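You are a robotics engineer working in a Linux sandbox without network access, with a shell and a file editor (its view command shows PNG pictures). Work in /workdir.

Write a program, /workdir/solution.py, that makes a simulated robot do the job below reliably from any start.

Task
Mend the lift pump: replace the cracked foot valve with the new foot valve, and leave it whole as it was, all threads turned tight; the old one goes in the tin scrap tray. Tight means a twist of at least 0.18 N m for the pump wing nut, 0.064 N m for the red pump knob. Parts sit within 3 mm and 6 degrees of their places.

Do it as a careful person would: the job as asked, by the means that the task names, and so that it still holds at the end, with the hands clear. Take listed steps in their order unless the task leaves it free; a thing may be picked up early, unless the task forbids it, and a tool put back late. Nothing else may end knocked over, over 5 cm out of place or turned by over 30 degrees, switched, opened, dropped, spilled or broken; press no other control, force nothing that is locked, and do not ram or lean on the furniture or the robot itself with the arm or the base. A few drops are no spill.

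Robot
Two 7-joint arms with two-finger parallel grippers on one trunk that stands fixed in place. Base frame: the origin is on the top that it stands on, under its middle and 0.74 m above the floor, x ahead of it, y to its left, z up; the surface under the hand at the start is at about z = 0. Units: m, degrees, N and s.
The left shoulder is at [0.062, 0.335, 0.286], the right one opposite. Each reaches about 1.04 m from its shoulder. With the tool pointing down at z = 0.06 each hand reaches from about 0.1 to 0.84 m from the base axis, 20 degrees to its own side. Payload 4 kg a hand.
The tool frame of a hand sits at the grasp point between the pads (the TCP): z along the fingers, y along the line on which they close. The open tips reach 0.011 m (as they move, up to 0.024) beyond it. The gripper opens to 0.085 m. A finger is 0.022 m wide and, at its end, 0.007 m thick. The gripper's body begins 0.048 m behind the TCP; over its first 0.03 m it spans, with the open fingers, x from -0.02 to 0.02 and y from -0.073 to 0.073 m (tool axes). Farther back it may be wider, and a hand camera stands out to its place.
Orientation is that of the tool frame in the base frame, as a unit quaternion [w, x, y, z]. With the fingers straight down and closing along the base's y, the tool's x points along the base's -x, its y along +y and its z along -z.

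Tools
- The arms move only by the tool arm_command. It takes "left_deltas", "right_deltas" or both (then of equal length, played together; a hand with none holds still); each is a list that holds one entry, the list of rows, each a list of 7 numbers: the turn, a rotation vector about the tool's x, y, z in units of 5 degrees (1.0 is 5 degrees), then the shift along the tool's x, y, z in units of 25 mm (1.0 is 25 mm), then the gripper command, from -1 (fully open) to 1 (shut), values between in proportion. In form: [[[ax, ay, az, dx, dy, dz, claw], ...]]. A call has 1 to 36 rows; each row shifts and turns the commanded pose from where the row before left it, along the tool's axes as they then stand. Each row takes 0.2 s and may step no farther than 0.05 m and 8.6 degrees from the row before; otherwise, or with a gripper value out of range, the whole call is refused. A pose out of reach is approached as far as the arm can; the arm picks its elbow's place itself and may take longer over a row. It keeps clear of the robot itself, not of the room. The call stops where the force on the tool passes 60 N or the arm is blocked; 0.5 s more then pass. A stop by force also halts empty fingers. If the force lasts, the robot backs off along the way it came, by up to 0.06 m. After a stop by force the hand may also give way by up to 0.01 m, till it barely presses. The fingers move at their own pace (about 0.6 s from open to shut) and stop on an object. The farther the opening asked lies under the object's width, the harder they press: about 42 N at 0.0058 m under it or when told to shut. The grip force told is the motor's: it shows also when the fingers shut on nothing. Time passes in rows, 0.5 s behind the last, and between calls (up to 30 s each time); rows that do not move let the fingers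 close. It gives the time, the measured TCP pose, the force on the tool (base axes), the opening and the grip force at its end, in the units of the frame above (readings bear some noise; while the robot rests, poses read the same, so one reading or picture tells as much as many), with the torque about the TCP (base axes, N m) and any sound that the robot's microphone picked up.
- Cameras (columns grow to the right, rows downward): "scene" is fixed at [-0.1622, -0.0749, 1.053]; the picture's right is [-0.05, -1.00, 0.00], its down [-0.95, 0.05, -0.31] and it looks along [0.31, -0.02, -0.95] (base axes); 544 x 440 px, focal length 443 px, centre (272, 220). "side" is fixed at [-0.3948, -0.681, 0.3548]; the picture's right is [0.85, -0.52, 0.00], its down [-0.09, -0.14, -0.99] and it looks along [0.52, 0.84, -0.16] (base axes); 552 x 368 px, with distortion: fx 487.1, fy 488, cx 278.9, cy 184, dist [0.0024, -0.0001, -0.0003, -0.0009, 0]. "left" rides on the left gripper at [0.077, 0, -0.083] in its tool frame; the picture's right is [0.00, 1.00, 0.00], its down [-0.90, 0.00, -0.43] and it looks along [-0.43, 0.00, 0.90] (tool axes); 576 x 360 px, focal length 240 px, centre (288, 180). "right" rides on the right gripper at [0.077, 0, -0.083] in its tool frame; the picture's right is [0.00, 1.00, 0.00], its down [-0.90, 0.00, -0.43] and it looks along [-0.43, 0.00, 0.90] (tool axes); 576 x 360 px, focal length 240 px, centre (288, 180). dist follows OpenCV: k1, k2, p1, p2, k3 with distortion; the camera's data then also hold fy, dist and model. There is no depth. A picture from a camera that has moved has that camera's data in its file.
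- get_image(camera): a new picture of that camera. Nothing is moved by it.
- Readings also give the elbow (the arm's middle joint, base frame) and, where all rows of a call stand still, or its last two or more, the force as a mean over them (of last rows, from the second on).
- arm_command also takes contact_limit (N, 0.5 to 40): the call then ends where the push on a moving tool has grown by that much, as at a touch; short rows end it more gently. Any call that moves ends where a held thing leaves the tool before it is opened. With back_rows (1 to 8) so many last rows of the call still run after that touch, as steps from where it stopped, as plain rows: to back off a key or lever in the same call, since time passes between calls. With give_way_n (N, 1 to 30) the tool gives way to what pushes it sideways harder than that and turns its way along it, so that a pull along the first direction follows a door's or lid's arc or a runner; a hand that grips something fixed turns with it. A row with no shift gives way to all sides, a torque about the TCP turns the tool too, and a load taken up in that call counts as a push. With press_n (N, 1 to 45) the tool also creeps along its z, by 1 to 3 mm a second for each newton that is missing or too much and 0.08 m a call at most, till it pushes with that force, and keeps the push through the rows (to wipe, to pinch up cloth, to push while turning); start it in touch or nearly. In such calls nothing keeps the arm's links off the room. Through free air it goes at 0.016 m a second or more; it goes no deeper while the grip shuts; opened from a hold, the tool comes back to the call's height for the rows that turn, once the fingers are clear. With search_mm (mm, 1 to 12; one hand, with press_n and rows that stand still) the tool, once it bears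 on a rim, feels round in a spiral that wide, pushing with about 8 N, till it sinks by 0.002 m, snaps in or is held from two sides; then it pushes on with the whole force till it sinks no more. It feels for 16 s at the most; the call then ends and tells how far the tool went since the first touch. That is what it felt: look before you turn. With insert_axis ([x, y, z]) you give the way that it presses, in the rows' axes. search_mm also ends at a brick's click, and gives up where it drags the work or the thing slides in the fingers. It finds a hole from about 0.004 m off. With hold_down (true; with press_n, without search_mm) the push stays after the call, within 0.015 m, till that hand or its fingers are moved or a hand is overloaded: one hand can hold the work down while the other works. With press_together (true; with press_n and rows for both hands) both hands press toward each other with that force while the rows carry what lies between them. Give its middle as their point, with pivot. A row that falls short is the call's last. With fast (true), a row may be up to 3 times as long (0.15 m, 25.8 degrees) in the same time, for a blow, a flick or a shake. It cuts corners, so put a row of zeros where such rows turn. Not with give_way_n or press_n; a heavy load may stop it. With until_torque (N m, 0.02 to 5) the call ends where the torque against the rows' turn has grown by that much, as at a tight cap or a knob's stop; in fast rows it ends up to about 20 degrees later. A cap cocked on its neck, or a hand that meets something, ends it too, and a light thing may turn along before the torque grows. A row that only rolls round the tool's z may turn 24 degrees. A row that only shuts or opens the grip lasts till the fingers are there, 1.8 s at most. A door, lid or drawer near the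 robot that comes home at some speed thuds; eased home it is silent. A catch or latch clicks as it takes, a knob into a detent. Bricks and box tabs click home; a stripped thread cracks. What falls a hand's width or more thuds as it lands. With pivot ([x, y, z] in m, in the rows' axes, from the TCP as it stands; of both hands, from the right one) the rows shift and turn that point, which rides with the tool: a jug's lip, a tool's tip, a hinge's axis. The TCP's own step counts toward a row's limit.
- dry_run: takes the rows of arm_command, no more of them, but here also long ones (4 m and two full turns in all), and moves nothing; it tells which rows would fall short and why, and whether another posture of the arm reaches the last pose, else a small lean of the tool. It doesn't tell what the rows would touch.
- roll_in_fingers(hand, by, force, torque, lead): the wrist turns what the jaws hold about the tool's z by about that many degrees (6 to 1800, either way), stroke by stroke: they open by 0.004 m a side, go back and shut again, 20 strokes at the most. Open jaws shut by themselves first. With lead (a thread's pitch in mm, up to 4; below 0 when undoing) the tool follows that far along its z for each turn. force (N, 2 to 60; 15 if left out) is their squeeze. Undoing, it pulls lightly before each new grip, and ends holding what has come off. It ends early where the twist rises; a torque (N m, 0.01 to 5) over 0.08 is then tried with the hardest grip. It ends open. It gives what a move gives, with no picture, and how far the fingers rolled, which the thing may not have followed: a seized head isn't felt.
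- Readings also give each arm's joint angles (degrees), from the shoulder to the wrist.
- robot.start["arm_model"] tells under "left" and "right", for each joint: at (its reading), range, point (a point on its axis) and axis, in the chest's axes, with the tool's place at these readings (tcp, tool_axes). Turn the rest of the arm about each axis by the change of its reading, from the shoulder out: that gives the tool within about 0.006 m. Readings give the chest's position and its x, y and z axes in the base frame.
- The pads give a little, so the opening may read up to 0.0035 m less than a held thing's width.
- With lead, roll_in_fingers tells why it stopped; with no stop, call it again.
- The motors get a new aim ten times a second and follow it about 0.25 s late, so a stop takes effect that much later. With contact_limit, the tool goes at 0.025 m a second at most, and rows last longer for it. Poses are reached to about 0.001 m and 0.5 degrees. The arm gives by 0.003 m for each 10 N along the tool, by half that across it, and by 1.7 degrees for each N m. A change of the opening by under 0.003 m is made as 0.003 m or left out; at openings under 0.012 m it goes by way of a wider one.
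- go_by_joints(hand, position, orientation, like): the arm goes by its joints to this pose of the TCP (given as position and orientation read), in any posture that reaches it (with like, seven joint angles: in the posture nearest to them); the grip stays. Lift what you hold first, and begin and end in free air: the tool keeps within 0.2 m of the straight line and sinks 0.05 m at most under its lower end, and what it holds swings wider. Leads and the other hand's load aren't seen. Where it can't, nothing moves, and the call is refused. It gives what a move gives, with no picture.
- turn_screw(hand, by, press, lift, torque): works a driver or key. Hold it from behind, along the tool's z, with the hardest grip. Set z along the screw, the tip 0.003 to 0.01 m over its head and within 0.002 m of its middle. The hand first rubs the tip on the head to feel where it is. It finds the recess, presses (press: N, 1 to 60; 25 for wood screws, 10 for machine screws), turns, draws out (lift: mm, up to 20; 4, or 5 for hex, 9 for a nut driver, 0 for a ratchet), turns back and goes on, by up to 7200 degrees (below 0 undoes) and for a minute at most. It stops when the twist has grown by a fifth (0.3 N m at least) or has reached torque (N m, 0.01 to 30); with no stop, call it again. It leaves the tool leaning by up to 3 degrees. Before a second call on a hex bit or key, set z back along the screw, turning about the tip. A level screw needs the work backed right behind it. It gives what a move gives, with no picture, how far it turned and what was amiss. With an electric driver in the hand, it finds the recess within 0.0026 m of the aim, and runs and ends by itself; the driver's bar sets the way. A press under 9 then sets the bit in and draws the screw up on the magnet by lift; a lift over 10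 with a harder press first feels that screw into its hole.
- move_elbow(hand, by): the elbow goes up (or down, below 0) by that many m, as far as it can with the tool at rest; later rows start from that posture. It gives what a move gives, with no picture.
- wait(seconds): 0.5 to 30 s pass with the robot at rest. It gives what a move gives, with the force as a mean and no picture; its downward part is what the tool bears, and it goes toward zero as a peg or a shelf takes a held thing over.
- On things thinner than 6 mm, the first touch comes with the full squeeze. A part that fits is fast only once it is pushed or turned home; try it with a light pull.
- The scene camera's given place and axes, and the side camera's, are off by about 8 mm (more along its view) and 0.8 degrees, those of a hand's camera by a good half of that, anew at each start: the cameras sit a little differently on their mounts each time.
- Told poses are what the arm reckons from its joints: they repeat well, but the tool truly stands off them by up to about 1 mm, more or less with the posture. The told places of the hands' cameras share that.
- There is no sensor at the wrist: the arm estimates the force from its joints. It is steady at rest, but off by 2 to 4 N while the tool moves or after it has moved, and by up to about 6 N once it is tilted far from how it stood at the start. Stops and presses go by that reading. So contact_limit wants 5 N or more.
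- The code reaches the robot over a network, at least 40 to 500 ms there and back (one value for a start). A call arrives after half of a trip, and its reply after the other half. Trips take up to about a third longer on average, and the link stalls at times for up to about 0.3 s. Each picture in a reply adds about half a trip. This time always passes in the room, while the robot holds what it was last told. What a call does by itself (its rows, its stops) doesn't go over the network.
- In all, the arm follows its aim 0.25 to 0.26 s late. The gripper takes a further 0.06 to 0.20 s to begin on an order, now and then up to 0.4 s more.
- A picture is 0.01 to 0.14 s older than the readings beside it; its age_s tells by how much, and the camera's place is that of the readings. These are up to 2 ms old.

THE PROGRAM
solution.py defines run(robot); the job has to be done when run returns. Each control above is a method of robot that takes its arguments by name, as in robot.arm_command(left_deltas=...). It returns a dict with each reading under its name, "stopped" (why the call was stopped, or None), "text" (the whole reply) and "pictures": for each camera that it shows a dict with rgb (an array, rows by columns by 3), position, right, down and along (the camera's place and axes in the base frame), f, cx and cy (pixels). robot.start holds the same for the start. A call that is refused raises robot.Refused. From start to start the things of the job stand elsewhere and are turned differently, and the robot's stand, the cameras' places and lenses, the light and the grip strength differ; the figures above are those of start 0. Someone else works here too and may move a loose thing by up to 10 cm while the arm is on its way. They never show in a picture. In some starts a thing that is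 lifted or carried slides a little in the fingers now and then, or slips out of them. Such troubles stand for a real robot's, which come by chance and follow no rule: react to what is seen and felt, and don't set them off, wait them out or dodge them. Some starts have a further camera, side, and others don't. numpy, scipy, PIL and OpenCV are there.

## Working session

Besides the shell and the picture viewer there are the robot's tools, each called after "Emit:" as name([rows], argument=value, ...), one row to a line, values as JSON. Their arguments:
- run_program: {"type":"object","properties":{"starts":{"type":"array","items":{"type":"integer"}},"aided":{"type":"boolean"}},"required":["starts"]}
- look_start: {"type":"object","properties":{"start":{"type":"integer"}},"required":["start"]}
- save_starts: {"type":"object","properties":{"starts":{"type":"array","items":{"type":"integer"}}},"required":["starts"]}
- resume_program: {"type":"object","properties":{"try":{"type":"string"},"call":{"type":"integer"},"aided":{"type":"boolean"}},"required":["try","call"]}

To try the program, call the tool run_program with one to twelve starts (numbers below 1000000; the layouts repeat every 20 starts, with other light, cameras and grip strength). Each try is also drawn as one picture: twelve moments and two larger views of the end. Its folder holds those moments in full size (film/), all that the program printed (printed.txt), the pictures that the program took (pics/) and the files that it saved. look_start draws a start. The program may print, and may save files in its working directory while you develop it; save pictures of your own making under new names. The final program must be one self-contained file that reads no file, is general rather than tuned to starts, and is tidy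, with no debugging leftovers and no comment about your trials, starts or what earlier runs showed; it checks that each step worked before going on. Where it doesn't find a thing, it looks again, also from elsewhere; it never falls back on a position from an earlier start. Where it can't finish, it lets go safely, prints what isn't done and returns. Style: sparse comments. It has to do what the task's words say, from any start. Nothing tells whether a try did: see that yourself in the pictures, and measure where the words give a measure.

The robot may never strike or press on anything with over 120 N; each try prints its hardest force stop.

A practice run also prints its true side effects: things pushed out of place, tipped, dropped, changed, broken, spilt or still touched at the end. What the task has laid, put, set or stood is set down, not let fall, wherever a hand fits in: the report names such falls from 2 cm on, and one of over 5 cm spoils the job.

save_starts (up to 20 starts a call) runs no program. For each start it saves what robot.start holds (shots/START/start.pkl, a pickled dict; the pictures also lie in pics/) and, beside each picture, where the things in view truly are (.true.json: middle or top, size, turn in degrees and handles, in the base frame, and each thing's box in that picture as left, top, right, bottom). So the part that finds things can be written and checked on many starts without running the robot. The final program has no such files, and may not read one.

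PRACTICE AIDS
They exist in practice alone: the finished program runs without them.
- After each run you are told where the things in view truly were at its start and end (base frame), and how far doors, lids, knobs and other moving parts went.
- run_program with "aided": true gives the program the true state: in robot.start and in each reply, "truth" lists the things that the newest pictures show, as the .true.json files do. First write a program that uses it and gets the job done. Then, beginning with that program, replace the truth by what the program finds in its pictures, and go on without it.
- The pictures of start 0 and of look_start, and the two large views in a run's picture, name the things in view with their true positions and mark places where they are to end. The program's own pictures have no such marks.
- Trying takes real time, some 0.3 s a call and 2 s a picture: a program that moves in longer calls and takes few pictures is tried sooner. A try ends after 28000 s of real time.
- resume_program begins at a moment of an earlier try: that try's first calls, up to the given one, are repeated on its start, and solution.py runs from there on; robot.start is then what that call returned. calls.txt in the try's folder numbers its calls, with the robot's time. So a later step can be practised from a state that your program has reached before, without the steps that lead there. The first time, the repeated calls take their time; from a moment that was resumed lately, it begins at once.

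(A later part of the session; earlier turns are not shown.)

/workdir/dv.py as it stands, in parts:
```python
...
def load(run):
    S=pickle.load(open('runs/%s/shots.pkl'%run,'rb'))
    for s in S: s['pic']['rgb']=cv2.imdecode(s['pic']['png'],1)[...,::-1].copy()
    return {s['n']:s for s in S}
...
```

```bash
cd /workdir && export OMP_NUM_THREADS=1 OPENBLAS_NUM_THREADS=1 && python3 -c "
import pickle, numpy as np
np.set_printoptions(precision=3, suppress=True)
s=pickle.load(open('shots/0/start.pkl','rb'))
for side in ('left','right'):
    m=s['arm_model'][side]
    for k,v in m.items(): print(side,k,v)
"; cat hook_topple.py; cat mock.py; cat t45.py
```

```text
left at [24.75, 11.42, -16.82, 85.26, 3.27, 83.8, 138.44]
left range [[-175.0, 175.0], [-126.0, 126.0], [-175.0, 175.0], [2.0, 145.0], [-175.0, 175.0], [-117.0, 117.0], [-175.0, 175.0]]
left point [[0.06, 0.33, -0.1283], [0.0623, 0.3349, 0.0], [0.1027, 0.3232, 0.2063], [0.1364, 0.301, 0.4128], [0.2871, 0.1586, 0.3907], [0.3657, 0.0886, 0.3793], [0.3655, 0.0884, 0.2119]]
left axis [[0.0, 0.0, -1.0], [0.4187, 0.9081, 0.0], [0.1797, -0.0829, 0.9802], [0.6583, 0.7506, -0.0573], [0.7433, -0.6602, -0.1078], [0.664, 0.7477, -0.0006], [-0.0003, -0.0005, -1.0]]
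left slides [False, False, False, False, False, False, False]
left tcp [0.3655, 0.0883, 0.0698]
left tool_axes [[-1.0, 0.0007, 0.0003], [0.0007, 1.0, -0.0005], [-0.0003, -0.0005, -1.0]]
right at [27.48, -0.98, -1.0, 89.09, -0.03, 91.91, 151.52]
right range [[-175.0, 175.0], [-126.0, 126.0], [-175.0, 175.0], [2.0, 145.0], [-175.0, 175.0], [-117.0, 117.0], [-175.0, 175.0]]
right point [[0.06, -0.33, -0.1283], [0.0625, -0.3348, 0.0], [0.0622, -0.3421, 0.2104], [0.056, -0.3381, 0.4207], [0.2361, -0.2332, 0.4276], [0.3291, -0.1825, 0.4311], [0.3289, -0.1824, 0.2636]]
right axis [[0.0, 0.0, 1.0], [-0.4614, 0.8872, 0.0], [0.0151, 0.0079, -0.9999], [-0.4769, 0.879, -0.0003], [-0.8785, -0.4766, -0.033], [-0.4769, 0.879, 0.0003], [0.0005, -0.0001, 1.0]]
right slides [False, False, False, False, False, False, False]
right tcp [0.3288, -0.1824, 0.1216]
right tool_axes [[-1.0, -0.0001, 0.0005], [-0.0001, 1.0, 0.0001], [-0.0005, 0.0001, -1.0]]
PLAN = [([0.3, 0.136, 0.004], None), ([0.182, 0.245, 0.004], 'barrel'), ([0.115, 0.208, 0.004], 'plunger'), ([0.675, 0.173, 0.004], 'barrel'), ([0.222, 0.343, 0.004], None), ([0.16, 0.197, 0.004], 'plunger x'), ([0.315, 0.228, 0.004], None), ([0.634, 0.019, 0.004], 'plunger'), ([0.271, 0.398, 0.004], 'plunger'), ([0.209, 0.237, 0.004], None), ([0.563, 0.173, 0.004], None), ([0.259, 0.219, 0.004], 'barrel'), ([0.164, 0.176, 0.004], 'plunger x'), ([0.255, 0.273, 0.004], 'barrel'), ([0.17, 0.187, 0.004], None), ([0.295, 0.34, 0.004], None), ([0.325, 0.286, 0.004], None), ([0.227, 0.334, 0.004], None), ([0.252, 0.253, 0.004], None), ([0.353, 0.287, 0.004], None)]
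_check = Job.check_grip
def _cg(self, arm):
    part = arm.load
    name = min(PLAN, key=lambda x: apart(x[0], self.tray.p))[1] or 'none'
    if part.name == name.split()[0] and not getattr(self, 'done', False):
        self.done = True
        R0 = arm.aim_R
        arm.go(R=arm.aim_R @ turn([42, 0, 0] if name.endswith(' x') else [0, 48, 0]))
        arm.load, part.held, part.seen = None, None, False
        arm.go(width=OPEN)
        arm.go(arm.aim + UP * 0.1)
        arm.go(R=R0)
        log('TOPPLED', name)
        raise Retry('test drop')
    return _check(self, arm)
Job.check_grip = _cg

_scrap = Job.scrap
def scrap(self):
    raise Failed('test over')
Job.scrap = scrap
import sys, json, pickle, numpy as np, io, contextlib, time, traceback, types, cv2
from scipy.spatial.transform import Rotation as Rot
S=types.ModuleType('S'); exec(compile(''.join(open('src/%s.py'%n).read() for n in('a_base','b_parts','c_eyes','d_room','e_job')),'v/sol.py','exec'),S.__dict__)
open('v/sol.py','w').write(''.join(open('src/%s.py'%n).read() for n in('a_base','b_parts','c_eyes','d_room','e_job')))
def layout(s):
    T={}
    for cam in ('scene','side','left','right'):
        for o in json.load(open('shots/%d/pics/000_%s.true.json'%(s,cam)))['things']:
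            T.setdefault(o['name'],o); o.setdefault('centre',o.get('top'))
    return T
COL=[(50,105,70),(125,45,40),(170,125,45),(22,22,22),(130,123,108),(70,68,64),(215,210,190)]
class Refused(Exception): pass
class Mock:
    Refused=Refused
    def __init__(s,n,trouble=''):
        s.start=pickle.load(open('shots/%d/start.pkl'%(n%20),'rb')); L=layout(n%20); s.t=0; s.notes=[]; s.pics=s.calls=0; s.rng=np.random.default_rng(n); s.trouble=trouble; s.ev=[]
        s.A={k:dict(p=np.array(s.start[k+'_position']),R=S.DOWN.copy(),w=.085,gap=.085,hold=None,F=np.zeros(3)) for k in('left','right')}
        s.stand,s.tray,s.leaf=S.Stand(),S.Tray(),S.Leaflet()
        for t,nm in((s.stand,'pump cover'),(s.tray,'tin scrap tray'),(s.leaf,'leaflet')): t.pose=S.at(L[nm]['centre'],0),S.spun(L[nm]['yaw'])
        s.O=[t.at_home(s.stand) for t in(S.Nut('n1',.056),S.Nut('n2',-.056),S.Plunger(),S.Barrel(),S.Valve('old',S.BLACK),S.Valve('new',S.BRASS))]
        s.O[5].p=S.at(L['new foot valve']['centre'],0); s.mount={k:s.rng.normal(0,1,6)*[.003,.003,.008,.3,.3,.3] for k in('scene','left','right')}
        s.grips=0; s.drop=s.rng.integers(1,13) if 'd' in trouble else 0; s.move=s.rng.integers(5,12) if 'm' in trouble else -1; s.fuse=None
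        s.start.update(s.rep())
    def chosen(s,h):
        if {'barrel':'B','plunger':'P'}.get(h.name,'-') not in s.trouble or getattr(s,'did',0): return False
        s.did=1; return True
    def note(s,t):
        if not any(n.split(' t')[0]==t for n in s.notes): s.notes.append(t+' t%.0f'%s.t)
    def rep(s,why=None):
        r=dict(stopped=why,time_s=s.t,text=''); s.calls+=1
        for k,a in s.A.items():
            x,y,z,w=Rot.from_matrix(a['R']).as_quat(); sg=1 if k=='right' else -1
            j7=S.wrap(180+sg*(S.yaw_lean(a['R']@S.DOWN)[0]-S.bearing(a['p']-np.array([.062,-.335*sg,0]))))
            r.update({k+'_position':list(a['p']),k+'_orientation':[w,x,y,z],k+'_wrist_force':list(a['F']),k+'_finger_gap':a['gap'],k+'_joint angles':[0]*6+[j7],k+'_elbow':[0,0,1]})
        return r
    def reach(s,k):
        a=s.A[k]; d=np.linalg.norm(a['p']-.3095*a['R'][:,2]-np.array([.062,.335 if k=='left' else -.335,.286]))
        if not .243<d<.73: s.note('reach %s'%k)
    def hit(s,k):
        a=s.A[k]; tip=a['p']+a['R'][:,2]*.024
        for t in [s.stand,s.tray,s.leaf,*s.O,None]:
            if t is not None and (t is a['hold'] or (isinstance(t,S.Part) and S.apart(t.p+t.R[:,2]*t.waist,tip)<.035) or (t is s.stand and S.apart(t.p,tip)<.1) or (t is s.O[2] and S.apart(t.p,tip)<.1)): continue
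            B=S.Blocks(t.bulk() if t else S.BODY); lv,ab,_=B.gaps(a['p'],a['R'],[a['gap']],a['hold'])
            if np.maximum(lv,ab).min()<-.006 and not(t is s.tray and a['hold'] is s.O[4]): s.note('hit %s %s'%(k[0],t.name if t else 'body'))
    def go_by_joints(s,hand,position,orientation,like):
        w,x,y,z=orientation; a=s.A[hand]; a.update(p=np.array(position),R=Rot.from_quat([x,y,z,w]).as_matrix()); s.t+=3.5; s.reach(hand); s.hit(hand)
        if a['hold']: a['hold'].pose=a['hold'].pose_in(a['p'],a['R'])
        return s.rep()
    def wait(s,seconds): s.t+=seconds; return s.rep()
    def dry_run(s,**k): s.calls+=1; return {}
    def get_image(s,camera):
        s.pics+=1; pic=dict(s.start['pictures'][camera])
        if camera!='scene':
            a=s.A[camera]; al=np.array([-.43,0,.903]); pic.update(position=a['p']+a['R']@[.077,0,-.083],right=a['R'][:,1],down=a['R']@np.cross(al,[0,1,0]),along=a['R']@al)
        v=S.View.__new__(S.View); v.focal=np.array([pic['f']]*2); v.middle=np.array([pic['cx'],pic['cy']]); v.mount=s.mount[camera]
        v.told=np.array(pic['position'],float),np.array([pic[k] for k in('right','down','along')],float).T
        h,w=pic['rgb'].shape[:2]; im=np.empty((h*2,w*2,3),np.uint8); im[:]=(175,165,140); tb=s.tray.bulk(); eye,ax=v.frame()
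        sh=[(s.leaf.p+s.leaf.patch(-210,210,-165,165)@s.leaf.R.T,6)]+s.leaf.placed()[:-1]+sorted([(tb[4],4)]+[(q,5) for q in tb[:4]]+[x for t in[s.stand,*s.O] for x in t.placed()],key=lambda x:x[0][:,2].max())
        if camera!='scene': sh+=[(a['p']+q@a['R'].T,3) for q in S.fingers(a['gap'])]
        for q,c in sh:
            if ((q-eye)@ax[:,2]).max()>.01: cv2.fillConvexPoly(im,cv2.convexHull(np.round(np.clip(v.project(q)*2-.5,-3e4,3e4)*8).astype(np.int32)),COL[c],cv2.LINE_8,3)
        pic['rgb']=s.last=cv2.resize(im,(w,h),interpolation=cv2.INTER_AREA); return dict(pictures={camera:pic})
    def floor(s,o):
        if o.name[0]=='n' and o.name!='new':
            for x in(.056,-.056):
                d=S.apart(o.p,s.stand.p+x*s.stand.R[:,0])
                if d<.008 and o.p[2]>.14: return .148 if d<.0012 else .15
        if S.apart(o.p,s.stand.p)<.008: return (.052 if o.name=='plunger' else .03) if S.apart(o.p,s.stand.p)<.002 else (.12 if o.name=='plunger' else .034)
        q=np.abs((o.p-s.stand.p)@s.stand.R); 
        if q[0]<.1 and q[1]<.06: return .03 if q[0]<.07 and q[1]<.035 else .018
        return .004 if S.apart(o.p,s.tray.p)<.04 else 0
    def rest(s,o,R=None):
        if R is None: R=S.spun(o.yaw) if S.tilt(o.R)<40 else S.spun(S.bearing(o.R[:,2])+90)@S.turn([{'n1':117,'n2':117,'old':112,'new':112}.get(o.name,90),0,0])@S.spun(72 if o.name=='barrel' else 0)
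        o.R=R; o.p=S.at(o.p,s.floor(o)-(o.points@R[2]).min()); o.held=None
    def free(s,o,r):
        for i in range(400):
            p=o.p+r*S.heading(s.rng.uniform(0,360))*s.rng.uniform(.5,1); r*=1.003
            if not S.Room(s.stand,[]).holds(p,.05) or abs(((p-s.stand.p)@s.stand.R)[1])>.3 or np.linalg.norm(p[:2])>.75: continue
            if S.Blocks(S.BODY+[q for t in[s.stand,s.tray,s.leaf,*s.O] if t is not o for q in t.bulk()]).beside(p[None]).min()>(.13 if o.name=='plunger' else .1 if o.name=='barrel' else .06 if o is s.tray else .03) and p[0]>.03: return p
        return o.p
    def arm_command(s,left_deltas=None,right_deltas=None,**o):
        k='left' if left_deltas else 'right'; rows=(left_deltas or right_deltas)[0]; a=s.A[k]; s.t+=.7
        assert 1<=len(rows)<=36
        if 'search_mm' in o:
            h=a['hold']; tg=min([s.stand.p+x*s.stand.R[:,0] for x in(0,.056,-.056)],key=lambda p:S.apart(p,h.p)); s.t+=5; s.ev.append('search')
            if S.apart(tg,h.p)>.0045: return s.rep()
            p=h.p; h.p=S.at(tg,p[2]); h.p[2]=max(s.floor(h),p[2]-.04); a['p']=a['p']+h.p-p; return s.rep('stopped in row 2: it sank and bears again')
        for i,r in enumerate(rows):
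            rv=np.array(r[:3])*5; d=np.array(r[3:6])*.025
            assert np.linalg.norm(d)<=.05 and abs(r[6])<=1 and np.linalg.norm(rv)<=8.6,r
            s.t+=max(.2,np.linalg.norm(d)/.025 if 'contact_limit' in o else 0); R0=a['R']; t0=a['p']+R0[:,2]*.024
            a['p']=a.pop('cmd',a['p'])+a['R']@d; a['R']=a['R']@S.turn(rv); a['w']=(1-r[6])*.085/2; s.reach(k); s.hit(k); tip=a['p']+a['R'][:,2]*.024; a['F']=np.zeros(3)
            if a['hold'] and a['w']>a['gap']:
                h=a['hold']; a['hold']=None; z=h.p[2]+(h.points@h.R[2]).min()
                if getattr(h,'undone',None) is None: s.rest(h)
                h.held=None
                if z-h.p[2]>.006: s.note('fell %s'%h.name)
                if h.name=='plunger' and h.p[2]>.04: h.slide(.09)
                s.fuse=None
            if not a['hold']:
                for h in s.O:
                    wd=h.width if h.stands else .038 if h.name in('n1','n2') else h.width
                    if a['w']<wd<a['gap'] and (np.linalg.norm(h.p+S.UP*h.tips-tip)<.008 if h.stands else min(np.linalg.norm(h.p+h.R[:,2]*z-tip) for z in(h.waist,min(h.height-h.waist,.011),h.height-.011))<.008+h.width/4):
                        if getattr(h,'undone',None) is None: h.p=h.p+a['R'][:,1]*((tip-h.p-h.R[:,2]*(h.tips if h.stands else h.waist))@a['R'][:,1])
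                        h.held=a['R'].T@(h.p-a['p']),a['R'].T@h.R; a['hold']=h; a['gap']=wd; s.t+=.5; s.grips+=1; s.fuse=s.rng.integers(4,14) if s.grips==s.drop or s.chosen(h) else None; break
                else: a['gap']=a['w']
                if s.move==s.grips and not a['hold'] and a['p'][2]>.12:
                    c=[h for h in(s.tray,*s.O) if h.p[2]<.002 and not(h is s.tray and s.O[4].p[2]<.01)] or [s.leaf]; h=c[s.rng.integers(len(c))]; h.p=S.at(s.free(h,.1),0); h.R=S.spun(s.rng.uniform(-30,30))@h.R; s.move=-1; s.ev.append("moved "+h.name+str(np.round((h.p-s.stand.p)@s.stand.R,2)))
                for h in s.O[:2]:
                    if h.undone is not None and a['w']<.002 and .015<S.apart(tip,h.p)<.029 and tip[2]<h.p[2]+.02:
                        da=S.wrap(S.bearing(tip-h.p)-S.bearing(t0-h.p)); gap=(np.sign(da)*(h.yaw-S.bearing(tip-h.p))+20)%180-20
                        if gap<33 and abs(da)>.5 and 'v' in s.trouble and h.undone<100: print('wing moved',h.name,round(h.undone),'da %.1f gap %.1f'%(da,gap))
                        if gap<33 and abs(da)>.5: h.R=S.spun(np.sign(da)*(33-gap))@h.R; h.undone+=np.sign(da)*(33-gap); h.p=S.at(h.p,.142+max(h.undone,0)/360e3)
                        if gap<34 and h.undone<12: a['F']=S.heading(S.bearing(tip-h.p)+90)*(12-h.undone)*.7
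            h=a['hold']
            if h:
                p,R=h.pose_in(a['p'],a['R']); why=None
                if h.name=='plunger' and S.tilt(R)<30: h.slide(max(.049,.142-p[2]) if S.apart(p,s.stand.p)<.01 else .049)
                if h.name in('n1','n2'):
                    da=S.wrap(S.yaw_lean(R)[0]-h.yaw)
                    if h.undone is not None:
                        h.undone+=da
                        if h.undone>2160: h.undone=None
                        else: a['cmd']=a['p']; a['p']=a['p']+S.UP*(h.p[2]-p[2]); p[2]=h.p[2]
                    elif da<-1 and .14<p[2]<.1487 and abs(S.apart(p,s.stand.p)-.056)<.002: h.undone=2160+da
                h.pose=p,R; low=p[2]+(h.points@R[2]).min(); f=s.floor(h)
                if low<f-1e-4 and 'contact_limit' in o:
                    a['p']=a['p']+S.UP*(f-low); h.p=p+S.UP*(f-low); return s.rep("stopped in row %d: on the row's line"%(i+1))
                if low<f-.004: s.note('rammed %s'%h.name)
                if low>f+.015 and getattr(h,'undone',None) is None:
                    if 's' in s.trouble and s.rng.random()<.02:
                        T=S.turn([0,s.rng.normal(0,3),0]); c=np.array([0,0,.017]); h.held=c+T@(h.held[0]-c)+[s.rng.normal(0,.002),0,s.rng.uniform(0,.003)],T@h.held[1]; s.ev.append('slid')
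                    if s.fuse is not None:
                        s.fuse-=1
                        if s.fuse<0:
                            s.fuse=None; a['hold']=None; a['gap']=0; h.p=s.free(h,.06); w=h.ways(); w=w[s.rng.integers(1,3) if 'B' in s.trouble else s.rng.integers(len(w))]; h.shapes=w.shapes; s.rest(h,S.spun(s.rng.uniform(0,360))@w.R); s.ev.append('drop %s %d'%(h.name,S.tilt(h.R)))
                            return s.rep('stopped in row %d: the held thing left the tool'%(i+1))
        return s.rep()
    def verdict(s):
        bad=[o.name for o in s.O[:4]+[s.O[5]] if np.linalg.norm(o.p-o.at_home(s.stand).p)>.003 and not(o.name in('n1','n2') and abs(S.apart(o.p,s.stand.p)-.056)<.003)]
        bad+=[o.name+' loose' for o in s.O[:2] if o.undone is None or o.undone>-8]+(['old'] if S.apart(s.O[4].p,s.tray.p)>.035 else [])
        return 'OK' if not bad else str(bad)
def one(a):
    n,tr,verbose=a; cv2.setNumThreads(1); m=Mock(n,tr); out=io.StringIO(); t=time.time()
    try:
        with contextlib.redirect_stdout(sys.stdout if verbose else out): S.run(m)
    except Exception as e: out.write(''.join(traceback.format_exc().splitlines(True)[-7:]))
    if verbose: cv2.imwrite('v/a.png',m.last[...,::-1])
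    print(n,m.verdict(),'t%.0f'%m.t,'p%d c%d g%d'%(m.pics,m.calls,m.grips),'%.0fs'%(time.time()-t),m.notes[:4] or '',[e for e in m.ev if e not in('slid','search')] or '',out.getvalue()[-1500:].replace('The pump is mended.\n','').replace('Trying again: ','').replace('\n',' | ')[:520].split('Not done')[0],flush=True)
if __name__=='__main__':
    from multiprocessing import Pool
    ns=list(eval(sys.argv[1])); tr=sys.argv[2] if len(sys.argv)>2 else ''
    with Pool(2) as P: P.map(one,[(n,tr,len(ns)==1) for n in ns],1)
import sys, mock, numpy as np, traceback
S=mock.S
ob=S.Handler.best
def best(self,arms,poses,width,without=(),liked=None,**k):
    poses=list(poses); caller=traceback.extract_stack()[-2].name; b=self.barrel
    try: r=ob(self,arms,poses,width,without,liked,**k)
    except S.Failed:
        print('  FAIL in',caller,'barrel',np.round(b.p,3),'axis %.0f'%S.bearing(b.R[:,2]),'tilt %.0f'%S.tilt(b.R),'pump',np.round(self.stand.p,2),'%.0f'%self.stand.yaw)
        B=self.room.blocks(without)
        for a in arms: print('    ',a.side,'r %.2f'%S.apart(b.p,a.shoulder),'reach',sum(a.reaches(p,R) and a.reaches(p+S.UP*.05,R) for p,R,_ in poses),'of',len(poses),'best free %.3f'%max([B.clearance(p,R,width) for p,R,_ in poses if a.reaches(p,R)]+[-9]))
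        raise
    a,p,R=r
    if not b.stands or not b.stood: print('  t%.0f'%self.robot.t,caller,a.side,np.round(p,3),'lean %.0f'%S.tilt(R@S.DOWN),'need %.0f'%b.lean_needed(R),'along %.3f'%((p+R[:,2]*.012-b.p)@b.R[:,2]),'free %.3f'%self.room.blocks(without).clearance(p,R,width))
    return r
S.Handler.best=best
note=mock.Mock.note
def nt(s,t):
    k=len(s.notes); note(s,t)
    if len(s.notes)>k: print('  NOTE',s.notes[-1],[f.name for f in traceback.extract_stack() if 'sol.py' in f.filename][2:],'hold',[a['hold'].name for a in s.A.values() if a['hold']])
mock.Mock.note=nt
def scrap(self): raise SystemError('cut')
S.Job.scrap=scrap
def one(n):
    import io,contextlib; out=io.StringIO(); m=mock.Mock(n,sys.argv[2])
    with contextlib.redirect_stdout(out):
        try: S.run(m)
        except SystemError: pass
    print(n,m.ev,'t%.0f'%m.t,'\n'+out.getvalue().split('Not done')[0],flush=True)
from multiprocessing import Pool
with Pool(2) as P: P.map(one,eval(sys.argv[1]),1)
```

```bash
cd /workdir && cat src/c_eyes.py && cat build.py lg.sh seq.py
```

```text
HEAD = box(0.062, 0.1, 0.86, 0.93, x=-0.14)
HAND = np.vstack([box(0.04, 0.12, 0, TIP), box(0.14, 0.16, -0.2, -0.05, x=0.04)])


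def ramp(x, low, high):
    return np.clip((x - low) / (high - low), 0, 1)


def fingers(gap):
    """The gripper's outline in the tool frame."""
    tip = TIP - 0.013 * (gap / OPEN) ** 2.5
    shapes = [box(0.05, 0.15, -0.075, -0.055)]
    for s in (1, -1):
        shapes += [box(0.022, 0.008, tip - 0.038, tip, y=s * (gap / 2 + 0.004)),
                   np.vstack([box(0.016, 0.004, tip - 0.004, tip - 0.004, y=s * (gap / 2 + 0.008)), box(0.016, 0.016, tip - 0.045, tip - 0.03, y=s * (gap / 2 + 0.009))]),
                   np.vstack([box(0.039, 0.024, tip - 0.05, tip - 0.036, y=s * (gap / 2 + 0.01)), box(0.039, 0.06, -0.06, -0.06, y=s * 0.04)])]
    return shapes


class View:
    """A picture, split into how green, red, brassy and black each pixel is beside the lit table.

    Black counts only in patches that are darker than what is around them. Glare may be brass or not.
    """

    def __init__(self, picture, mount, cover):
        rgb = picture['rgb']
        lens = np.array([[picture['f'], 0, picture['cx']], [0, picture.get('fy', picture['f']), picture['cy']], [0, 0, 1]], float)
        if picture.get('dist') is not None:
            rgb = cv2.undistort(rgb, lens, np.array(picture['dist'], float))
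        self.focal, self.middle, self.size = lens.diagonal()[:2], lens[:2, 2], np.array(rgb.shape[1::-1])
        self.told = np.array(picture['position'], float), np.array([picture[k] for k in ('right', 'down', 'along')], float).T
        self.mount, self.cover = mount, cover
        rgb = cv2.GaussianBlur(rgb.astype(np.float32), (0, 0), 0.6)
        log, faded = np.log(rgb + 12), 1 + 0.6 * ramp(rgb[..., 1], 150, 230)
        red, yellow, self.light = (log[..., 0] - log[..., 1]) * faded, (log[..., 1] - log[..., 2]) * faded, log[..., 1]
        table = (rgb[..., 1] > 70) & (rgb.max(2) < 245) & (np.abs(red - 0.07) < 0.17) & (np.abs(yellow - 0.24) < 0.24)
        if table.any():
            red, yellow, self.light = (c - np.percentile(c[table], q) for c, q in ((red, 50), (yellow, 50), (self.light, 90)))
        strong, brassy = np.hypot(red, yellow), ramp(np.degrees(np.arctan2(yellow, red)), 28, 42)
        green = ramp(-red, 0.16, 0.36)
        black = ramp(np.clip(-2.5 * yellow, 0, 0.3) - self.light, 0.95, 1.2) * ramp(-red - yellow, -0.02, 0.08) * (1 - ramp(strong, 0.35, 0.5))
        black *= ramp(cv2.morphologyEx(self.light, cv2.MORPH_BLACKHAT, self.square(0.045)), 0.25, 0.45)
        brass = ramp(strong, 0.1, 0.4) * ramp(yellow, 0.08, 0.25) * brassy * (1 - green)
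        self.colours = np.dstack([green, ramp(red, 0.12, 0.4) * (1 - brassy), brass, black]).astype(np.float32)
        white = np.clip(cv2.erode(rgb[..., 1], np.ones((3, 3))).max(), 190, 245)
        self.glare = (cv2.dilate(ramp(rgb[..., 1], white - 25, white - 8), np.ones((3, 3))) * (1 - self.colours[..., BRASS])).astype(np.float32)

    def square(self, side):
        """A patch of pixels that is about this wide on the table."""
        return np.ones((int(self.focal[0] * side / max(self.told[0][2] - 0.03, 0.1)) | 1,) * 2, np.uint8)

    def frame(self, mount=None):
        mount = self.mount if mount is None else mount
        eye, axes = self.told
        return eye + axes @ mount[:3], axes @ turn(mount[3:])

    def project(self, points, frame=None):
        eye, axes = frame or self.frame()
        q = (points - eye) @ axes
        return self.middle + self.focal * q[..., :2] / np.maximum(q[..., 2:], 0.005)

    def ground(self, pixel, z):
        eye, axes = self.frame()
        ray = axes @ np.append((pixel - self.middle) / self.focal, 1)
        return eye + ray * (z - eye[2]) / min(ray[2], -0.05)


class Window:
    """A piece of a view in which shapes are drawn and compared with the picture."""
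    FINE = 3
    INK = [tuple(255 * row) for row in np.eye(5)[:, :4]]

    def __init__(self, view, points, margin, pixels, others, hidden):
        px = view.project(points)
        margin = 4 + margin * np.ptp(px, axis=0).max()
        self.view, self.low = view, np.clip(np.floor(px.min(0) - margin), 0, view.size - 4).astype(int)
        self.high = np.clip(np.ceil(px.max(0) + margin), self.low + 4, view.size).astype(int)
        span = self.high - self.low
        self.size = np.maximum(np.round(span * min(1, pixels / span.max())), 2).astype(int)
        self.scale = self.size / span
        self.seen, glare = (cv2.resize(layer[self.low[1]:self.high[1], self.low[0]:self.high[0]], tuple(self.size), interpolation=cv2.INTER_AREA)
                            for layer in (view.colours, view.glare))
        self.others = []
        covered = self.draw([(points, GREEN) for points in view.cover + hidden])[..., GREEN]
        self.weight = np.dstack([1 - cv2.dilate(covered, np.ones((3, 3)))] * 4)
        self.weight[..., BRASS] *= 1 - glare
        self.others = [shape for shape in others if self.shows(shape[0])]
        self.bare = self.draw([])

    def shows(self, points):
        px = self.view.project(points)
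        return (px.max(0) > self.low).all() and (px.min(0) < self.high).all()

    def draw(self, shapes, mount=None):
        frame = self.view.frame(mount)
        canvas = np.zeros((*self.size[::-1] * self.FINE, 4), np.uint8)
        for points, colour in sorted(self.others + shapes, key=lambda shape: shape[0][:, 2].max()):
            px = (self.view.project(points, frame) - self.low) * self.scale * self.FINE - 0.5
            cv2.fillConvexPoly(canvas, cv2.convexHull(np.round(np.clip(px, -3e4, 3e4) * 8).astype(np.int32)), self.INK[colour], cv2.LINE_8, 3)
        return cv2.resize(canvas, tuple(self.size), interpolation=cv2.INTER_AREA).astype(np.float32) / 255

    @staticmethod
    def channels(shapes):
        """The shapes' own colours, and the one that they show by hiding it: brass mirrors the green, black does not."""
        own = sorted({colour for _, colour in shapes} - {PLAIN})
        return own, [GREEN] * (BLACK in own)

    def miss(self, shapes, mount=None):
        return ((self.draw(shapes, mount) - self.seen) * self.weight)[..., sum(self.channels(shapes), [])]

    def match(self, shapes):
        """How much of the unexplained colour here the shapes explain: 1 at best, below 0 if they are not there."""
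        bare, drawn, (own, hidden) = self.bare, self.draw(shapes), self.channels(shapes)
        before, after, change = ((((a - b) * self.weight) ** 2).sum((0, 1)) for a, b in ((bare, self.seen), (drawn, self.seen), (drawn, bare)))
        area = max(cv2.contourArea(cv2.convexHull((self.view.project(points) * self.scale).astype(np.float32))) for points, colour in shapes if colour != PLAIN)
        return float((before - after)[own + hidden].sum() / (max(before[own].sum(), change[own].sum() / 2, area / 4, 1) + change[hidden].sum()))


# Ways in which a fit may move a thing: each row is a likely shift and turn.
LEVEL = np.diag([0.01, 0.01, 0, 0, 0, 20])
FREE = np.diag([0.01, 0.01, 0.01, 15, 15, 20])
MOUNT = np.array([0.005, 0.005, 0.012, 0.6, 0.6, 0.6])


class Eyes:
    def __init__(self, robot, room, arms):
        self.robot, self.room, self.arms = robot, room, arms
        self.mounts = {camera: np.zeros(6) for camera in ('scene', 'left', 'right')}

    def look(self, arm=None):
        camera = arm.side if arm else 'scene'
        cover = [arm.p + points @ arm.R.T for points in fingers(arm.gap)] if arm else [HEAD] + [a.p + HAND @ a.R.T for a in self.arms]
        return View(self.robot.get_image(camera=camera)['pictures'][camera], self.mounts[camera], cover)

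    def window(self, view, thing, points, margin, pixels):
        others = [other for other in self.room.known() if not thing or other.name != thing.name]
        hidden = [points for other in others if isinstance(other, Leaflet) and not (thing and thing.held) for points in other.bulk()]
        return Window(view, points, margin, pixels, [shape for other in others for shape in other.placed()], hidden)

    def whole(self, view, thing=None):
        eye, axes = view.frame()
        return self.window(view, thing, eye + np.array([(-2, -2, 1), (2, 2, 1)]) @ axes.T, 0, 1000)

    def match(self, thing, views):
        points = thing.p + thing.points @ thing.R.T
        return float(np.mean([self.window(view, thing, points, 0.12, 120).match(thing.placed()) for view in views]))

    def best(self, things, views):
        """The best match among these guesses, and that guess. In doubt, a thing stands."""
        return max([(self.match(thing, views) - thing.doubt * (tilt(thing.R) > 20), k, thing) for k, thing in enumerate(things)], default=(0, 0, None))[::2]

    def fit(self, thing, views, moves=LEVEL, pivot=None, calibrate=False, stages=(36, 80, 200)):
        """A copy of the thing, moved until its drawing covers what is seen. Calibrating also corrects the camera's mount."""
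        moves, mount = moves[np.abs(moves).any(1)], views[0].mount
        pivot = thing.p + thing.R @ centre_of(thing.points) if pivot is None else pivot
        radius = np.linalg.norm(thing.p + thing.points @ thing.R.T - pivot, axis=1).max()
        distance, n = np.linalg.norm(pivot - views[0].told[0]), len(moves)
        sizes = np.linalg.norm(moves[:, :3], axis=1) + np.radians(np.linalg.norm(moves[:, 3:], axis=1)) * radius
        x = np.zeros(n)
        if calibrate:
            x, sizes = np.append(x, mount / MOUNT), np.concatenate([sizes, MOUNT[:3], np.radians(MOUNT[3:]) * distance])

        def moved(x):
            shift, spin = x[:n] @ moves[:, :3], turn(x[:n] @ moves[:, 3:])
            return pivot + shift + spin @ (thing.p - pivot), spin @ thing.R

        def misses(x):
            shapes = thing.placed(moved(x))
            return np.concatenate([cv2.GaussianBlur(w.miss(shapes, x[n:] * MOUNT if calibrate else None), (0, 0), 1.2).ravel() for w in windows])

        for pixels in stages:
            p, R = moved(x)
            windows = [self.window(view, thing, p + thing.points @ R.T, 0.05 + 8 / pixels, pixels) for view in views]
            prior = windows[0].scale.min()
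            steps = 0.7 * distance / (views[0].focal[0] * prior) / sizes
            for _ in range(6):
                J = np.array([(misses(x + d) - misses(x - d)) / (2 * d.sum()) for d in np.diag(steps)], float)
                dx = np.linalg.solve(J @ J.T + prior * np.eye(len(x)), -J @ misses(x) - prior * x)
                before, x = x, min([x + dx * k for k in (0, 0.5, 1, 2)], key=lambda t: (misses(t) ** 2).sum() + prior * t @ t)
                if calibrate:
                    mount[:] = x[n:] * MOUNT
                if np.abs((x - before) / steps).max() < 0.2:
                    break
        return thing.posed(*moved(x))

    def blobs(self, view, thing, allowed):
        """The middles of the patches in the thing's colour that nothing known explains."""
        (points, colour), (eye, axes), whole = thing.shapes[0], view.frame(), self.whole(view, thing)
        spare = whole.seen[..., colour] * whole.weight[..., 0] * (1 - cv2.dilate(whole.bare[..., colour], np.ones((5, 5))))
        mask = cv2.morphologyEx((spare > 0.4).astype(np.uint8), cv2.MORPH_CLOSE, np.ones((3, 3)))
        if colour == BLACK:
            mask = cv2.morphologyEx(mask, cv2.MORPH_OPEN, view.square(0.009))
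        _, _, stats, middles = cv2.connectedComponentsWithStats(mask)
        found = []
        for area, pixel in zip(stats[1:, cv2.CC_STAT_AREA], middles[1:] + 0.5):
            spot = view.ground(pixel, centre_of(points)[2])
            share = area / np.prod(np.sort(np.ptp(points, axis=0))[1:] * view.focal / ((spot - eye) @ axes[:, 2]))
            if 0.1 < share < 8 and self.room.holds(spot) and allowed(spot):
                found.append((abs(np.log(share)), len(found), pixel))
        return [pixel for _, _, pixel in sorted(found)[:6]]

    def search(self, thing, views, allowed=lambda spot: True):
        """The best match for the thing, standing or lying anywhere in the first view, and a copy of it in that pose."""
        view, guesses = views[0], []
        for pixel in self.blobs(view, thing, allowed):
            for way in thing.ways():
                mark = centre_of(way.shapes[0][0])
                height, reach = (way.R @ mark)[2] - (way.points @ way.R[2]).min(), np.linalg.norm(way.points - mark, axis=1).max()
                for floor in self.room.floors(lambda z: view.ground(pixel, z + height)):
                    spot = view.ground(pixel, floor + height)
                    windows = [self.window(v, thing, spot + tube(reach, (0, 0, 0)), 0, 5 * thing.turns) for v in views]
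                    turns = [spun(yaw) @ way.R for yaw in np.arange(thing.turns) * 360 / thing.turns]
                    ranked = [(sum(w.match(way.placed((spot - R @ mark, R))) for w in windows), len(guesses), k, way.posed(spot - R @ mark, R))
                              for k, R in enumerate(turns)]
                    guesses += sorted(ranked)[-2:]
        fitted = [self.fit(guess[-1], views, 2 * LEVEL, stages=(36, 80)) for guess in sorted(guesses)[-7:]]
        return self.best([guess for guess in fitted if guess.lowest > self.room.surface(guess.mark) - 0.005], views)

    def leaning(self, thing, views):
        """Fits for a thing that may lean on something: from the three likeliest ways of turning it about its mark."""
        spot, way = thing.mark, thing.ways()[0]
        mark = centre_of(way.shapes[0][0])
        windows = [self.window(view, thing, spot + tube(np.linalg.norm(way.points - mark, axis=1).max(), (0, 0, 0)), 0, 60) for view in views]

        def score(R):
            return sum(window.match(way.placed((spot - R @ mark, R))) for window in windows)

        axes = [spun(yaw) @ turn([lean, 0, 0]) for lean in (22, 45, 68, 140) for yaw in range(0, 360, 30)]
        turns = sorted([max((R @ spun(roll) for roll in range(0, 360, 72)), key=score) for R in axes], key=score)
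        return [self.fit(way.posed(spot - R @ mark, R), views, FREE) for R in turns[-3:]]

    def tray(self, view, near, reach):
        """The best match for the tray's four dark walls within reach of a place, and its pose."""
        cell = 0.003
        n = int((reach + 0.08) / cell)
        grid = np.dstack([*np.mgrid[-n:n + 1, -n:n + 1] * cell, np.full((2 * n + 1,) * 2, 0.012)])
        whole = self.whole(view)
        clear = whole.weight[..., 0] * (1 - view.colours[..., :BLACK].max(2))
        light, best = np.dstack([view.light * clear, clear]), (0, None)

        def cells(length):
            return int(round(length / cell))

        for yaw in range(0, 180, 10):
            spots = at(near, 0) + grid @ spun(yaw).T
            flat = cv2.remap(light, (view.project(spots) - 0.5).astype(np.float32), None, cv2.INTER_LINEAR)
            sides = []
            for axis, half in ((0, 0.0465), (1, 0.0415)):
                total, share = cv2.blur(flat, (cells(0.08) | 1, 1)[::1 - 2 * axis]).transpose(2, 0, 1)
                line = np.where(share > 0.4, total / np.maximum(share, 0.01), np.nan)
                near_by = [np.roll(line, cells(d), axis) for d in (-0.003, 0, 0.003)]
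                wall = (np.min(near_by, 0) + np.mean(near_by, 0)) / 2
                for s in (1, -1):
                    outside, dark, inside = (np.roll(layer, s * cells(d), axis) for layer, d in ((line, half + 0.022), (wall, half), (line, half - 0.018)))
                    sides.append(np.nan_to_num(np.minimum(outside - dark, 2 * (inside - dark) + 0.15)))
            sides = np.sort(np.minimum(sides, 1), 0)
            score = (sides[0] + 2 * sides[1] + sides[2] / 2) / 3.5 * (np.hypot(grid[..., 0], grid[..., 1]) < reach) * self.room.holds(spots)
            k = np.unravel_index(np.argmax(score), score.shape)
            if score[k] > best[0]:
                best = float(score[k]), (at(spots[k], 0), spun(yaw))
        return best
"""build.py [final | dev [hookfile] | resume RUN STEP [hookfile]]"""
import sys, pickle, base64
a=sys.argv[1:] or ['final']
src=''.join(open('src/%s.py'%n).read() for n in('a_base','b_parts','c_eyes','d_room','e_job'))
if a[0]!='final':
    for line,call in(("            push, way = -ahead @ arm.force, ahead @ (arm.p - start)\n","            self.felt(nut, push, way, wing)\n"),("            push = heading(nut.yaw + by - 90) @ arm.force\n","            log('   spin %.0f push %.1f' % (by - seat, push))\n")):
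        assert line in src; src=src.replace(line,line+call)
    src+=open('src/z_dev.py').read()
    rest=a[1:]
    if a[0]=='resume':
        k=int(a[2].split(':')[0]); n,blob=pickle.load(open('runs/%s/snaps.pkl'%a[1],'rb'))[k]; rest=a[3:]
        if ':' in a[2]: n=int(a[2].split(':')[1]); blob=next(q['state'] for q in pickle.load(open('runs/%s/shots.pkl'%a[1],'rb')) if q['n']==n)
        st={s+key:v for s in('left','right') for key,v in(('_orientation',[1,0,0,0]),('_position',[0,0,0]),('_wrist_force',[0,0,0]),('_finger_gap',0),('_joint angles',[0]*7),('_elbow',[0,0,0]))}; st['stopped']=None
        src+='\nSNAP = %r\n'%((k,n,base64.b64encode(blob),st),); print('resume at call',n)
    for f in rest: src+='\n'+open(f).read()
open('solution.py','w').write(src); compile(src,'solution.py','exec')
#!/bin/bash
# lg.sh RUN [from [to]]
awk -v a=${2:-0} -v b=${3:-99999} '($1+0>=a && $1+0<=b) || $1!~/^[0-9]+$/' runs/$1/log.txt | sed 's/ wing nut//; s/cpu0\.[0-9]//; s/  */ /g; s/stopped in //; s/the force on the tool changed by as much as was asked.*/touch/; s/; the commanded pose.*//; s/ hand)/)/; s/ -> / /' | cut -c1-${W:-170}
"""seq.py RUN from to [crop]: montage of the pictures taken between two call numbers"""
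import sys,glob
from PIL import Image
from mont import mont
run,a,b=sys.argv[1],int(sys.argv[2]),int(sys.argv[3])
calls=[l.split() for l in open('runs/%s/calls.txt'%run)]
gi=[(int(c[0]),c[1]) for c in calls if c[3]=='get_image']
fs=[f for f in sorted(glob.glob('runs/%s/pics/*.png'%run)) if '/000_' not in f]
assert len(fs)==len(gi),(len(fs),len(gi))
sel=[(f,'%d %ss'%g) for f,g in zip(fs,gi) if a<=g[0]<=b]
crop=eval(sys.argv[4]) if len(sys.argv)>4 else None
ims=[Image.open(f).convert('RGB') for f,_ in sel]
if crop: ims=[i.crop(crop) for i in ims]
w=ims[0].width; k=float(sys.argv[5]) if len(sys.argv)>5 else .66
mont(ims,'v/a.png',int(1540/(w*k)),k,[l for _,l in sel])
print(' '.join('%s%s'%(c[0],{'arm_command':'A','dry_run':'d','get_image':'I'}.get(c[3],c[3]))+('(%.1f)'%(float(c[1])-float(p[1])) if c[3]=='arm_command' else '') for p,c in zip(calls,calls[1:]) if a<=int(c[0])<=b))
```

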